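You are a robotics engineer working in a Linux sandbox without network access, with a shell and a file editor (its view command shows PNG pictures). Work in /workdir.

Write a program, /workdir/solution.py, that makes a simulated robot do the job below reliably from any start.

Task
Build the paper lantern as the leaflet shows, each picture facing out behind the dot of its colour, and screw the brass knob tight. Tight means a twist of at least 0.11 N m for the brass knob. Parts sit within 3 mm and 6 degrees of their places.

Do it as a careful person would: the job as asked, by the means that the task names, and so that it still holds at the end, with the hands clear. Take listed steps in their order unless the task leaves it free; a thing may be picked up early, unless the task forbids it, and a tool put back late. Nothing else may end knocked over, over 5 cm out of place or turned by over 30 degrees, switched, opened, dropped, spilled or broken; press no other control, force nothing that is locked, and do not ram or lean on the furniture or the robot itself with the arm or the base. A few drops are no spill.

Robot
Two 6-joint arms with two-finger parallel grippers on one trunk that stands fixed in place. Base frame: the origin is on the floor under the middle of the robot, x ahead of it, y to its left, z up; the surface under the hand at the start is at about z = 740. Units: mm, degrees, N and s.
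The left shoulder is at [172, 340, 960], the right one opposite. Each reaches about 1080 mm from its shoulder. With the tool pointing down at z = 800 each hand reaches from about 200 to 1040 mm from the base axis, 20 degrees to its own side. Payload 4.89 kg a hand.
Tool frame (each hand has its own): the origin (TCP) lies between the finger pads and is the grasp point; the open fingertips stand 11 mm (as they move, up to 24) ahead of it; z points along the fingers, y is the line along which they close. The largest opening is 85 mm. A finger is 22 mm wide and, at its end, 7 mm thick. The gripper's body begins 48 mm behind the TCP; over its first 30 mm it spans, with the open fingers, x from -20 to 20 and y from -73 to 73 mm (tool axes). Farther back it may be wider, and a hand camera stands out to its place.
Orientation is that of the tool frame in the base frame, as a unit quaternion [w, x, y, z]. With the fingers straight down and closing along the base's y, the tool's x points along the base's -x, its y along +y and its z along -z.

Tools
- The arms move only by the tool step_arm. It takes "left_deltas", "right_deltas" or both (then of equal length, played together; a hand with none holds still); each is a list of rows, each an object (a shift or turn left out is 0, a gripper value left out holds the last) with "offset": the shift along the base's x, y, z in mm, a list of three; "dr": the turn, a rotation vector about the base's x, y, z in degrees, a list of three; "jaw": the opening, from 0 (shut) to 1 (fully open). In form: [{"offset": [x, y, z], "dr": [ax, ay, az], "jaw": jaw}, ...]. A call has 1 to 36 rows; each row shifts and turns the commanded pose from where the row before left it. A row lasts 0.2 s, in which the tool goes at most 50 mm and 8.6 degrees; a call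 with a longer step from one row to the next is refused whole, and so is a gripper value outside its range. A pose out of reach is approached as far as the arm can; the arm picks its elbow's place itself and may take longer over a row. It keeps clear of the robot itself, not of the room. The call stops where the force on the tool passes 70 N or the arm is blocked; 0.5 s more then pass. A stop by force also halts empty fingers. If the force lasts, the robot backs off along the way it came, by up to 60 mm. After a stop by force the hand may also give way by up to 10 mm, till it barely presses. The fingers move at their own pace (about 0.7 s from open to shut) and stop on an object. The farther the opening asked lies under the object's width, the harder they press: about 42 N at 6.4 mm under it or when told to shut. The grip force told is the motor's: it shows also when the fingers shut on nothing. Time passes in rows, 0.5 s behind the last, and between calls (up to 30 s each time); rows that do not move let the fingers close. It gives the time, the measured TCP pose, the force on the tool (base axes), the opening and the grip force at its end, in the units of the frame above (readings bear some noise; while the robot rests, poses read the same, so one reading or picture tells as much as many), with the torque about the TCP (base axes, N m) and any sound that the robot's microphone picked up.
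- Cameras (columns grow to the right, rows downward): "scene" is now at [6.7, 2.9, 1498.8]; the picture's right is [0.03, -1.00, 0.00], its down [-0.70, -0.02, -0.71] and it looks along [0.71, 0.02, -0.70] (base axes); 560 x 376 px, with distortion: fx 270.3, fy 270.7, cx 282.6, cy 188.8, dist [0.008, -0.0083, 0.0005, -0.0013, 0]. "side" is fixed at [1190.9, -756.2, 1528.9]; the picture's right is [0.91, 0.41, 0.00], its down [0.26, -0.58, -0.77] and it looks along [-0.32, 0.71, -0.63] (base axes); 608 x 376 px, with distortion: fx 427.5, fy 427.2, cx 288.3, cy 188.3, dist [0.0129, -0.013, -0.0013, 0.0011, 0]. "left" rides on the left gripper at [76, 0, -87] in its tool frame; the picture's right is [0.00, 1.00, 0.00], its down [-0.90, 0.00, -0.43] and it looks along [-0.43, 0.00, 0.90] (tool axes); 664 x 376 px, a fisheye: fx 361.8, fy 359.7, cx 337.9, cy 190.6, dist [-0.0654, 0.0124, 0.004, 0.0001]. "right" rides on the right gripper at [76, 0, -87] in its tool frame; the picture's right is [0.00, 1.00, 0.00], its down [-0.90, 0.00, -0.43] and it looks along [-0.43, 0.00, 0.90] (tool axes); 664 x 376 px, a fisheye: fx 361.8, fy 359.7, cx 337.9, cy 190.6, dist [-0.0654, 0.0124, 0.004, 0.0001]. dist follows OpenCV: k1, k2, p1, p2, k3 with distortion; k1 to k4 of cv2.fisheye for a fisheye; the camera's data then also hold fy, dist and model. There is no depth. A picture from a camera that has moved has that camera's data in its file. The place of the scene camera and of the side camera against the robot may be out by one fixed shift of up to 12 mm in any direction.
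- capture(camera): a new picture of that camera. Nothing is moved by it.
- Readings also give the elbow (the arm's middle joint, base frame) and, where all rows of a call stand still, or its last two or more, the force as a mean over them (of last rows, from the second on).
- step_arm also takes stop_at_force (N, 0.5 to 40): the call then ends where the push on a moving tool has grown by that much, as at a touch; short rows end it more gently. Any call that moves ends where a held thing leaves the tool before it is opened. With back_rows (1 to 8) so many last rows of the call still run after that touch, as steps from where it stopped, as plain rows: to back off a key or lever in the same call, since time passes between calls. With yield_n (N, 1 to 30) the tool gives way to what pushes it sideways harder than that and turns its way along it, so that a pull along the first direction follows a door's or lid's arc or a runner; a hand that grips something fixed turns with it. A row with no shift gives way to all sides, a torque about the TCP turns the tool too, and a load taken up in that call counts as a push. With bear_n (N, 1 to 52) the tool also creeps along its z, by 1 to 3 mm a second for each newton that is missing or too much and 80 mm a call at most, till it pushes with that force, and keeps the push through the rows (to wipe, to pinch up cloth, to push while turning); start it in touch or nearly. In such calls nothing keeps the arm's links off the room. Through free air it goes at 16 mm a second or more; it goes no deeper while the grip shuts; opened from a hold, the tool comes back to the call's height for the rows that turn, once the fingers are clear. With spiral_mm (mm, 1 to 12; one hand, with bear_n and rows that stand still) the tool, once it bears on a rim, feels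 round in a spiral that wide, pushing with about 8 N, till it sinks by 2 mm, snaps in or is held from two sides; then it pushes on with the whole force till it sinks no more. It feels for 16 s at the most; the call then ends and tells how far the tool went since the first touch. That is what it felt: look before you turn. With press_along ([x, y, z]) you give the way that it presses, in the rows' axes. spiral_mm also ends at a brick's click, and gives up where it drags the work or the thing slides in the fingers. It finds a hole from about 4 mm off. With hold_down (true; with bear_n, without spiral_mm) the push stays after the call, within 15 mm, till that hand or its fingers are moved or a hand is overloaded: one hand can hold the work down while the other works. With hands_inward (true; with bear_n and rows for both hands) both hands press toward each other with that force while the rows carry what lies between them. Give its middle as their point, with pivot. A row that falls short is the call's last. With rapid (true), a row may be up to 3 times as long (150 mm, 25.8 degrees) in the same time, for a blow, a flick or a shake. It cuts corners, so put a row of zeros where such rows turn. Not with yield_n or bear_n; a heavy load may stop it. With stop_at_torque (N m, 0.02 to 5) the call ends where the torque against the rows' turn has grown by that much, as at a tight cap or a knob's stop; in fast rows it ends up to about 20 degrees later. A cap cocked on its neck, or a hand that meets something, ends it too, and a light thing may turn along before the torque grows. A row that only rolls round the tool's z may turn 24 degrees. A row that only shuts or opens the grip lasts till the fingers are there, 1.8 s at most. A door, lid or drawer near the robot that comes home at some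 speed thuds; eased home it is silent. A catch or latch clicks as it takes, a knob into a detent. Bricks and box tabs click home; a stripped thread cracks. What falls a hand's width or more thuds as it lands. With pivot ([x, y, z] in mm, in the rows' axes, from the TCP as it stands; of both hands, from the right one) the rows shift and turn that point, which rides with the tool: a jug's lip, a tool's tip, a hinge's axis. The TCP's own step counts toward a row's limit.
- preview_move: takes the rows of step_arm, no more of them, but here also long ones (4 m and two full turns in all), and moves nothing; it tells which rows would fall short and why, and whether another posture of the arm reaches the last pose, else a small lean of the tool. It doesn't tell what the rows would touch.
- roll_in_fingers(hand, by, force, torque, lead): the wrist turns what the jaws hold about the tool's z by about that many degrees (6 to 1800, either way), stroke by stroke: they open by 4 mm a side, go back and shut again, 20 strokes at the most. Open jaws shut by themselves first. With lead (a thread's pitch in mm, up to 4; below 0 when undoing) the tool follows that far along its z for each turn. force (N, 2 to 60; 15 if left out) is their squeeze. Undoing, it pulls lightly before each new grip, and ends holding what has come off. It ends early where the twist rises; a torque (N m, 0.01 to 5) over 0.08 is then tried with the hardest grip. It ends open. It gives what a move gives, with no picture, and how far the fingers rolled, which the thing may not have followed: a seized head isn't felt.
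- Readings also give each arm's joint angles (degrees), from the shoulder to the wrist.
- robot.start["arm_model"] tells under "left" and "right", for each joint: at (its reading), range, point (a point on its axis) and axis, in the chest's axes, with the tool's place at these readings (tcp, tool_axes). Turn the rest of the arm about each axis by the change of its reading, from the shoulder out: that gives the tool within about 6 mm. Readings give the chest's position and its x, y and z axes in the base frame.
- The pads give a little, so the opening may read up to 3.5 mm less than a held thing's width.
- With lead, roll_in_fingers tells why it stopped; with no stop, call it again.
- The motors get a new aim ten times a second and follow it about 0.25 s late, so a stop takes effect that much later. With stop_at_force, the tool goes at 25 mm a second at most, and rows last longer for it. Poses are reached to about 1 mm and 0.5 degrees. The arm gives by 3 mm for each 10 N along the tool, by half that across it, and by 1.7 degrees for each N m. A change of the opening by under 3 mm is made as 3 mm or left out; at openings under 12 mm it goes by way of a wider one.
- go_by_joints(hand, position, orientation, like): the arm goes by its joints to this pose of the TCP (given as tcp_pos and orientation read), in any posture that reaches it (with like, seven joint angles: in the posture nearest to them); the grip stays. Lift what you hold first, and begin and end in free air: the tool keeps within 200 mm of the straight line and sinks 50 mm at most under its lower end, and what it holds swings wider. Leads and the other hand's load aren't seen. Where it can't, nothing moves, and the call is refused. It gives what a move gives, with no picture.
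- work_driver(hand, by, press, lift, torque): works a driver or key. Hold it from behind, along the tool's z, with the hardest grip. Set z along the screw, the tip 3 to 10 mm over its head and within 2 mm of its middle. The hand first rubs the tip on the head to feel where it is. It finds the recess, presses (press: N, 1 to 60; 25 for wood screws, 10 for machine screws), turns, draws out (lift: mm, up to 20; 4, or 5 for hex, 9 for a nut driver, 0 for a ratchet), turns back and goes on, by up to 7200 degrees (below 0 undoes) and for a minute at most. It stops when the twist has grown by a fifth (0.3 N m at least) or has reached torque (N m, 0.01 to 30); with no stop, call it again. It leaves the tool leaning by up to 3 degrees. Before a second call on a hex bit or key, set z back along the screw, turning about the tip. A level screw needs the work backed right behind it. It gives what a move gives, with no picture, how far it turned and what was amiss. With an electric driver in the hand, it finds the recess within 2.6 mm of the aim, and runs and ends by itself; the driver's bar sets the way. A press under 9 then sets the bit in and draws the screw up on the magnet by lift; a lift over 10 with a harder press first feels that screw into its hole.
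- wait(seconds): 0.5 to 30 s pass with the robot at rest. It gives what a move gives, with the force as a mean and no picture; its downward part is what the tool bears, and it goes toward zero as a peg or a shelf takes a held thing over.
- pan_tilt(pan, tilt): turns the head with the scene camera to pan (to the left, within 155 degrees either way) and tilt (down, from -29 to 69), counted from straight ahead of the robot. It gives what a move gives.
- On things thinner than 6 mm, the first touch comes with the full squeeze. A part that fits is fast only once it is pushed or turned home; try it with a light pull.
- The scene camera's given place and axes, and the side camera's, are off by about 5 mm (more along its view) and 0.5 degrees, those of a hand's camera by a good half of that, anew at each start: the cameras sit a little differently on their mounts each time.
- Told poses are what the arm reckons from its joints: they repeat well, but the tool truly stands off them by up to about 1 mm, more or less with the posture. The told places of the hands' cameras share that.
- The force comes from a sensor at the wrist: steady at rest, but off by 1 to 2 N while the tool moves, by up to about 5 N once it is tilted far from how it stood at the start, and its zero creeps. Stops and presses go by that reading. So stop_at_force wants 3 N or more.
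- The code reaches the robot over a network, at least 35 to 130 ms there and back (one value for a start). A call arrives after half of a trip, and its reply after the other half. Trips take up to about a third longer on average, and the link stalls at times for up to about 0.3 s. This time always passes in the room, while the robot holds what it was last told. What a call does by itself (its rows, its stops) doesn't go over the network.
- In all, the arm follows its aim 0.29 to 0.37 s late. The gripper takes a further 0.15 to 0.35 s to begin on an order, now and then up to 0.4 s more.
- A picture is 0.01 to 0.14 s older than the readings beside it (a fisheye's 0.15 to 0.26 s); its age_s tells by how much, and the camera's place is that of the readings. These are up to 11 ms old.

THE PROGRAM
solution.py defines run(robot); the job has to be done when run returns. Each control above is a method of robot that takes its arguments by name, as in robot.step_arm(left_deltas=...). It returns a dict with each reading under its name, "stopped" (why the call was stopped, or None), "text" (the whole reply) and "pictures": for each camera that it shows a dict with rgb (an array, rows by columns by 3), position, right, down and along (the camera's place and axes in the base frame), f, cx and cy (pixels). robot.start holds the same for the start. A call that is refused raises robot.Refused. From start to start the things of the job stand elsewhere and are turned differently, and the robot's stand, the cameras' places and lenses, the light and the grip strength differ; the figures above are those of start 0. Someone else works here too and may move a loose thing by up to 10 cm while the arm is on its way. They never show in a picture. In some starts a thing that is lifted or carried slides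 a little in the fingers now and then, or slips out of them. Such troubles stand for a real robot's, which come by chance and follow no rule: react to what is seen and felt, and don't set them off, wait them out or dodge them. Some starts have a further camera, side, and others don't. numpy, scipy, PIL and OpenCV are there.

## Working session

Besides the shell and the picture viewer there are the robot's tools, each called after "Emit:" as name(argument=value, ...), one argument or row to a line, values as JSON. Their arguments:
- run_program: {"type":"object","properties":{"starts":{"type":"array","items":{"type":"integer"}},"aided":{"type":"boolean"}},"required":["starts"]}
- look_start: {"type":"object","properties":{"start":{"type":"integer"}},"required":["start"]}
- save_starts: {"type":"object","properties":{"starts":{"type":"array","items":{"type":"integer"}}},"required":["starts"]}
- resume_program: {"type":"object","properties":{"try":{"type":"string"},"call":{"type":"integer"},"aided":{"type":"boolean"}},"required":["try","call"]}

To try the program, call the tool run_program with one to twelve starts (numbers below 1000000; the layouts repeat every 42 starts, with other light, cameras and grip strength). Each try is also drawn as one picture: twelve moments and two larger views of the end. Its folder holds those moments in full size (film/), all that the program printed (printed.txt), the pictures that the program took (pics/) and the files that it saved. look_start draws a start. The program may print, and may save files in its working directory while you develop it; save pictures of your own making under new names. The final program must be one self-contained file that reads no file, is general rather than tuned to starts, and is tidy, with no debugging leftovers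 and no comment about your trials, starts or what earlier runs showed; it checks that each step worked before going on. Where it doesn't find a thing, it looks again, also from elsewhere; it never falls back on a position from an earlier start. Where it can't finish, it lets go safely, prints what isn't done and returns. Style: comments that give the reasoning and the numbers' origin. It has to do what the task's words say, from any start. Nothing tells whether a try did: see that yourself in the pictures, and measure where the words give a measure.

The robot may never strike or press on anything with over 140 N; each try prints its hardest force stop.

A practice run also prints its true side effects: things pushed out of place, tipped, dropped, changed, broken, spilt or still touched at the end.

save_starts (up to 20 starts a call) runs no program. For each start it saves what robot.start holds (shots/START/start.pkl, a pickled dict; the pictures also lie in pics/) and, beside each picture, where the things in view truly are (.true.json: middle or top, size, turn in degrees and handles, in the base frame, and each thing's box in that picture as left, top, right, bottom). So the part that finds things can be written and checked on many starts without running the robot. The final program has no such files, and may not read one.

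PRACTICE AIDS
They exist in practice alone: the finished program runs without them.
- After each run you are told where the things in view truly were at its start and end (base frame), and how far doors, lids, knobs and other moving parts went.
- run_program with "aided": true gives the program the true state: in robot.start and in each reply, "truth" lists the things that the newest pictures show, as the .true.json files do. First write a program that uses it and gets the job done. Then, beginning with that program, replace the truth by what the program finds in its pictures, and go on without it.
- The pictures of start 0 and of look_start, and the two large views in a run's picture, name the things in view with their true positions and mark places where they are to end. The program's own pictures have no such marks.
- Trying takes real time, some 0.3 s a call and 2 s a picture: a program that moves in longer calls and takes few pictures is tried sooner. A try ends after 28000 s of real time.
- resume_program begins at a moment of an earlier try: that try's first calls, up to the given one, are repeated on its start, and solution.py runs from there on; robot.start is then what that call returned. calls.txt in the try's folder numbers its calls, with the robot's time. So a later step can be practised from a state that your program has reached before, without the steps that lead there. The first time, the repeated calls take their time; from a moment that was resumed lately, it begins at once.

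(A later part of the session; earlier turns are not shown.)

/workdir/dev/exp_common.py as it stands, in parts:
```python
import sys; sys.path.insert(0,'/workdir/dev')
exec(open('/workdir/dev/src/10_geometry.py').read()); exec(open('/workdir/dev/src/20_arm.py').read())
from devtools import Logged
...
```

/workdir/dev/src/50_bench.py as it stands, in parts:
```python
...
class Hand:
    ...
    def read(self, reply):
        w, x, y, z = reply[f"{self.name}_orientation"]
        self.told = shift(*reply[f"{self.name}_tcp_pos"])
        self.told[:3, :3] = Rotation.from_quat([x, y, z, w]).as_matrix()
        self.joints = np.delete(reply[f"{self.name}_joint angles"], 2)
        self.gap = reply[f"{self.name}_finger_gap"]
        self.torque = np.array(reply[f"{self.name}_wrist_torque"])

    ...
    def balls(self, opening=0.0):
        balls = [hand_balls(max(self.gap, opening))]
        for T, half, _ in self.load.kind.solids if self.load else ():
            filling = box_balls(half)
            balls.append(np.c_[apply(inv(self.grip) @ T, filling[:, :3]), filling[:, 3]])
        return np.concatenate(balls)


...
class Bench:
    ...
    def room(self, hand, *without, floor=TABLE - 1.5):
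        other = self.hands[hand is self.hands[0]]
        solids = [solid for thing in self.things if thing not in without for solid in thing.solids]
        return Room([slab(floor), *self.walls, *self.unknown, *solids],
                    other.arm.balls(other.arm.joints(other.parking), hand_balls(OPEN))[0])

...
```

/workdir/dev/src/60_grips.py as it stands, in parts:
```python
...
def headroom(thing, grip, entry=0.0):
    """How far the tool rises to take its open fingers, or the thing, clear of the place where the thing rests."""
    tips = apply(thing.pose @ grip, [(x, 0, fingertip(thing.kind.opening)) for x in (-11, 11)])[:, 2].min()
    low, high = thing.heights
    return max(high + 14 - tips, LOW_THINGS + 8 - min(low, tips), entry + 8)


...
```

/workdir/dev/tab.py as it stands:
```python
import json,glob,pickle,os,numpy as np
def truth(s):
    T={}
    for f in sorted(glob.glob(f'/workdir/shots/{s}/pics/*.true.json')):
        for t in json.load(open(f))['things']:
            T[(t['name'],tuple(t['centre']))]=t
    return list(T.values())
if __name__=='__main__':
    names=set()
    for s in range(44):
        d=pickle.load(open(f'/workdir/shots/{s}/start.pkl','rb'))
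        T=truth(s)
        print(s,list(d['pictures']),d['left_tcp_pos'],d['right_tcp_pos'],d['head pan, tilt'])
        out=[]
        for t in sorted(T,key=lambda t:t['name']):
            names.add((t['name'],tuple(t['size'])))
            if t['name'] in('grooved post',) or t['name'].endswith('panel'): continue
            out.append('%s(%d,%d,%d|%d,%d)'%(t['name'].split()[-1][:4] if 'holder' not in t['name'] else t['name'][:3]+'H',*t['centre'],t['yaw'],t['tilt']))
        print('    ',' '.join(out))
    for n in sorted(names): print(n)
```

```bash
cd /workdir && python3 - <<'E'
def sub(f,a,b):
    s=open(f).read(); assert s.count(a)==1,(f,a,s.count(a)); open(f,'w').write(s.replace(a,b))
sub('dev/src/60_grips.py','entry + 8)','entry + 15)')
f='dev/src/20_arm.py'
sub(f,'ends = room.clearance(arm.balls([start, goal], tool_balls))','ends = room.gaps(arm.balls([start, goal], tool_balls))')
sub(f,'''        need = np.full(len(q), MARGIN)
        for end, gap in zip((start, goal), ends):
            need = np.minimum(need, gap - 1.5 + 0.8 * np.abs(q - end)[:, :3].max(1))
''','''        need = MARGIN
        for end, gaps in zip((start, goal), ends):
            need = np.minimum(need, gaps.min() - 1.5 + 0.8 * np.abs(q - end)[:, :3].max(1, keepdims=True))
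''')
sub(f,'np.all(room.clearance(arm.balls(q, tool_balls)) >= need)','np.all(room.gaps(arm.balls(q, tool_balls)) >= need)')
sub(f,'ends = room.gaps(arm.balls([start, goal], tool_balls))','ends = room.clearance(arm.balls([start, goal], tool_balls))')
sub(f,'''        need = MARGIN
        for end, gaps in zip((start, goal), ends):
            need = np.minimum(need, gaps.min() - 1.5 + 0.8 * np.abs(q - end)[:, :3].max(1, keepdims=True))
''','''        need = MARGIN
        for end, gap in zip((start, goal), ends):
            need = np.minimum(need, gap - 1.5 + 0.8 * np.abs(q - end)[:, :3].max(1))
''')
sub(f,'np.all(room.gaps(arm.balls(q, tool_balls)) >= need)','np.all(room.clearance(arm.balls(q, tool_balls)) >= need)')
E
export OMP_NUM_THREADS=1 OPENBLAS_NUM_THREADS=1; (python3 dev/t_plan.py 26 31 27 12 > /tmp/p1.txt 2>&1 &) ; python3 dev/t_plan.py 40 32 35 0 > /tmp/p2.txt 2>&1; sleep 1; cat /tmp/p1.txt /tmp/p2.txt | cut -c1-600
```

```text
26 850,50 ca:l0 ch:l25 po:l15 po:l10 po:l0 po:l0 gr:r10 pu:r10 re:r20 ye:r40 <31:11@[ 715. -577. 1127.   42.]> <31:10@[ 722. -578. 1092.   42.]> fr:r5 li:l0 kn:l-68 screw:l0/270 gap 10 rows 3087 10s
31 850,0 kn:l-77* ca:r5 ch:l5 po:l20 po:l20 po:l0 po:l5 gr:r0 pu:r5 re:l5 ye:r30 <108:7@[898.  40. 885.   2.]> fr:l5 li:l5 kn:l-68 screw:l10/120 gap 7 rows 3805 15s
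27 850,50 kn:r-77* ca:l5 ch:l15 po:l15 po:l10 po:l5 po:l0 gr:r10 pu:r10 re:l10 ye:l40 fr:r5 li:l5 kn:r-68 screw:l0/270 gap 24 rows 3418 12s
12 850,-50 fr:r35* ca:r0 ch:l25 po:l25 po:l15 po:l0 po:l10 gr:r0 pu:r0 re:r10 ye:r30 fr:l5 li:l10 kn:r-68 screw:r0/270 gap 20 rows 3417 16s
40 900,-100 kn:l-77* ca:r5 ch:r15 po:l15 po:r15 po:l35 po:l10 po:l25 gr:r5 pu:r5 re:r15 ye:r0* ye:r50 fr:r30 li:r5 kn:l-68 screw:r10/120 gap 24 rows 4267 20s
32 850,0 ca:l5 ch:r5 po:l20 po:l20 po:l0 po:l0 gr:r5 pu:r5 re:l15 ye:r30 <108:7@[898.  40. 885.   2.]> fr:r5 li:r5 kn:l-68 screw:l10/120 gap 7 rows 3629 10s
35 900,-50 ca:r45 ch:l15 po:l15 po:r15 po:l25 po:l5 po:l20 gr:r10 pu:r10 re:r20 ye:r0* ye:r55 fr:r5 li:l20 kn:l-68 screw:r20/120 gap 19 rows 3975 18s
0 850,0 ca:l0 ch:l5 po:l20 po:l10 po:l0 po:l0 gr:r0 pu:r5 re:r15 ye:r35 fr:r25 li:l5 kn:l-68 screw:l10/120 gap 23 rows 3486 10s
```

Emit:
run_program(
  starts=[77,54,82,37],
  aided=true,
)

```text
start 77: the program ran to its end; ended at 150 s after 57 calls; force stops 0; side effects: none; picture: runs/023_start77/film.png
truly, at the start (base frame, mm): battery candle middle [1044.0, -96.0, 765.0], turned -14.0 degrees; frosted glass chimney middle [650.0, 390.0, 773.0], turned -78.0 degrees; grooved post middle [1010.0, 431.0, 812.0], turned 102.0 degrees; grooved post middle [961.0, 421.0, 812.0], turned 12.0 degrees; grooved post middle [912.0, 410.0, 812.0], turned -78.0 degrees; grooved post middle [863.0, 400.0, 812.0], turned 12.0 degrees; yellow ginkgo panel middle [851.0, -415.0, 800.0], turned 114.0 degrees; red maple panel middle [719.0, -437.0, 800.0], turned 95.0 degrees; green bamboo panel middle [896.0, -514.0, 800.0], turned 114.0 degrees; purple violet panel middle [710.0, -329.0, 800.0], turned 95.0 degrees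; top frame middle [946.0, -257.0, 745.0], turned 91.0 degrees; lantern lid middle [815.0, 221.0, 757.0], turned -100.0 degrees; brass knob middle [842.0, 102.0, 751.0], turned -164.0 degrees; leaflet middle [559.0, -102.0, 873.0], turned 93.0 degrees; panel holder middle [715.0, -383.0, 754.0], turned 95.0 degrees
truly, at the end (base frame, mm): battery candle middle [1044.0, -96.0, 765.0], turned -14.0 degrees; frosted glass chimney middle [650.0, 390.0, 773.0], turned -78.0 degrees; grooved post middle [1010.0, 431.0, 812.0], turned 102.0 degrees; grooved post middle [961.0, 421.0, 812.0], turned 12.0 degrees; grooved post middle [912.0, 410.0, 812.0], turned -78.0 degrees; grooved post middle [863.0, 400.0, 812.0], turned 12.0 degrees; yellow ginkgo panel middle [851.0, -415.0, 800.0], turned 114.0 degrees; red maple panel middle [719.0, -437.0, 800.0], turned 95.0 degrees; green bamboo panel middle [896.0, -514.0, 800.0], turned 114.0 degrees; purple violet panel middle [710.0, -329.0, 800.0], turned 95.0 degrees; top frame middle [946.0, -257.0, 745.0], turned 91.0 degrees; lantern lid middle [815.0, 221.0, 757.0], turned -100.0 degrees; brass knob middle [842.0, 102.0, 751.0], turned -164.0 degrees
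Not finished: no hand can bring the candle to its place. Put in so far: nothing.
calls 57 clock 150 real 204 cpu 25

start 54: the program ran to its end; ended at 860 s after 403 calls; force stops 0; side effects: an bamboo is still touched; picture: runs/023_start54/film.png
truly, at the start (base frame, mm): battery candle middle [669.0, 198.0, 765.0], turned 26.0 degrees; frosted glass chimney middle [1014.0, 144.0, 773.0], turned -89.0 degrees; grooved post middle [928.0, 393.0, 812.0], turned 115.0 degrees; grooved post middle [883.0, 371.0, 812.0], turned 25.0 degrees; grooved post middle [838.0, 350.0, 812.0], turned -65.0 degrees; grooved post middle [793.0, 328.0, 812.0], turned 25.0 degrees; yellow ginkgo panel middle [955.0, -391.0, 800.0], turned 66.0 degrees; red maple panel middle [674.0, -420.0, 800.0], turned 83.0 degrees; green bamboo panel middle [912.0, -490.0, 800.0], turned 66.0 degrees; purple violet panel middle [688.0, -313.0, 800.0], turned 83.0 degrees; top frame middle [1052.0, -129.0, 745.0], turned 165.0 degrees; lantern lid middle [539.0, 273.0, 757.0], turned 19.0 degrees; brass knob middle [653.0, -43.0, 751.0], turned -90.0 degrees; leaflet middle [510.0, -121.0, 873.0], turned 87.0 degrees; panel holder middle [681.0, -367.0, 754.0], turned 83.0 degrees; iron lantern base middle [850.0, -50.0, 753.0], turned 90.0 degrees
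truly, at the end (base frame, mm): battery candle middle [850.0, -50.0, 783.0], turned 6.0 degrees; frosted glass chimney middle [851.0, -51.0, 791.0], turned -89.0 degrees; grooved post middle [898.0, -98.0, 812.0], turned 90.0 degrees; grooved post middle [701.0, 36.0, 749.0], turned -129.0 degrees; grooved post middle [898.0, -2.0, 812.0], turned 180.0 degrees; grooved post middle [801.0, -166.0, 758.0], turned -3.0 degrees; yellow ginkgo panel middle [956.0, -391.0, 800.0], turned 67.0 degrees; red maple panel middle [674.0, -420.0, 800.0], turned 83.0 degrees; green bamboo panel middle [342.0, -430.0, 1073.0], turned 180.0 degrees; purple violet panel middle [688.0, -313.0, 800.0], turned 83.0 degrees; top frame middle [825.0, 149.0, 745.0], turned -135.0 degrees; lantern lid middle [539.0, 273.0, 757.0], turned 19.0 degrees; brass knob middle [653.0, -43.0, 751.0], turned -90.0 degrees
Trying again: the right arm did not get through: stopped in row 3 (right hand): the arm was blocked (upper arm on something outside); the commanded pose is now the measured one.
Trying again: the green panel does not go in.
Not finished: the green panel does not go in. Put in so far: candle, chimney, post, post, post, post.
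calls 403 clock 860 real 2089 cpu 45

start 82: the program ran to its end; ended at 1077 s after 479 calls; force stops 0; side effects: none; picture: runs/023_start82/film.png
truly, at the start (base frame, mm): battery candle middle [740.0, 109.0, 765.0], turned -44.0 degrees; frosted glass chimney middle [840.0, 123.0, 773.0], turned 56.0 degrees; grooved post middle [985.0, 320.0, 812.0], turned 84.0 degrees; grooved post middle [936.0, 325.0, 812.0], turned -6.0 degrees; grooved post middle [886.0, 330.0, 812.0], turned -96.0 degrees; grooved post middle [836.0, 335.0, 812.0], turned -6.0 degrees; yellow ginkgo panel middle [844.0, -467.0, 800.0], turned 109.0 degrees; red maple panel middle [711.0, -436.0, 800.0], turned 79.0 degrees; green bamboo panel middle [879.0, -569.0, 800.0], turned 109.0 degrees; purple violet panel middle [732.0, -330.0, 800.0], turned 79.0 degrees; top frame middle [1065.0, -238.0, 745.0], turned 4.0 degrees; lantern lid middle [649.0, 219.0, 757.0], turned -94.0 degrees; brass knob middle [758.0, -93.0, 751.0], turned -39.0 degrees; panel holder middle [721.0, -383.0, 754.0], turned 79.0 degrees; panel holder middle [862.0, -518.0, 754.0], turned 109.0 degrees; leaflet middle [531.0, -86.0, 873.0], turned 91.0 degrees
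truly, at the end (base frame, mm): battery candle middle [900.0, -100.0, 783.0], turned -44.0 degrees; frosted glass chimney middle [901.0, -100.0, 791.0], turned 35.0 degrees; grooved post middle [948.0, -148.0, 812.0], turned 90.0 degrees; grooved post middle [852.0, -148.0, 812.0], turned -1.0 degrees; grooved post middle [948.0, -52.0, 812.0], turned 179.0 degrees; grooved post middle [852.0, -52.0, 812.0], turned -90.0 degrees; yellow ginkgo panel middle [948.0, -101.0, 812.0], turned 89.0 degrees; red maple panel middle [901.0, -52.0, 812.0], turned 179.0 degrees; green bamboo panel middle [852.0, -100.0, 812.0], turned -91.0 degrees; purple violet panel middle [900.0, -148.0, 812.0], turned -1.0 degrees; top frame middle [900.0, -100.0, 873.0], turned -1.0 degrees; lantern lid middle [900.0, -100.0, 889.0], turned 178.0 degrees; brass knob middle [900.0, -100.0, 914.0], turned 130.0 degrees
The lantern is built and its knob is tight.
calls 479 clock 1077 real 2596 cpu 46

start 37: the program ran to its end; ended at 891 s after 375 calls; force stops 0; side effects: none; picture: runs/023_start37/film.png
truly, at the start (base frame, mm): battery candle middle [710.0, 310.0, 765.0], turned 31.0 degrees; frosted glass chimney middle [955.0, 239.0, 773.0], turned 24.0 degrees; grooved post middle [903.0, 535.0, 812.0], turned 112.0 degrees; grooved post middle [856.0, 516.0, 812.0], turned 22.0 degrees; grooved post middle [810.0, 498.0, 812.0], turned -68.0 degrees; grooved post middle [764.0, 479.0, 812.0], turned 22.0 degrees; yellow ginkgo panel middle [678.0, -302.0, 800.0], turned 95.0 degrees; red maple panel middle [568.0, -250.0, 800.0], turned 111.0 degrees; green bamboo panel middle [688.0, -409.0, 800.0], turned 95.0 degrees; purple violet panel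 middle [529.0, -150.0, 800.0], turned 111.0 degrees; top frame middle [702.0, -118.0, 745.0], turned 180.0 degrees; lantern lid middle [965.0, 86.0, 757.0], turned -160.0 degrees; brass knob middle [811.0, 166.0, 751.0], turned 52.0 degrees; panel holder middle [549.0, -200.0, 754.0], turned 111.0 degrees; leaflet middle [454.0, 153.0, 873.0], turned 86.0 degrees; post holder middle [833.0, 507.0, 749.0], turned 112.0 degrees
truly, at the end (base frame, mm): battery candle middle [800.0, 50.0, 783.0], turned 11.0 degrees; frosted glass chimney middle [800.0, 50.0, 791.0], turned 4.0 degrees; grooved post middle [848.0, 2.0, 812.0], turned 89.0 degrees; grooved post middle [752.0, 2.0, 812.0], turned -1.0 degrees; grooved post middle [848.0, 98.0, 812.0], turned 180.0 degrees; grooved post middle [752.0, 98.0, 812.0], turned -91.0 degrees; yellow ginkgo panel middle [848.0, 49.0, 812.0], turned 89.0 degrees; red maple panel middle [801.0, 98.0, 812.0], turned 180.0 degrees; green bamboo panel middle [752.0, 50.0, 812.0], turned -91.0 degrees; purple violet panel middle [800.0, 2.0, 812.0], turned -1.0 degrees; top frame middle [800.0, 50.0, 873.0], turned 179.0 degrees; lantern lid middle [800.0, 50.0, 889.0], turned 89.0 degrees; brass knob middle [800.0, 50.0, 914.0], turned -152.0 degrees; leaflet middle [454.0, 153.0, 873.0], turned 86.0 degrees
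The lantern is built and its knob is tight.
calls 375 clock 891 real 2015 cpu 40
```

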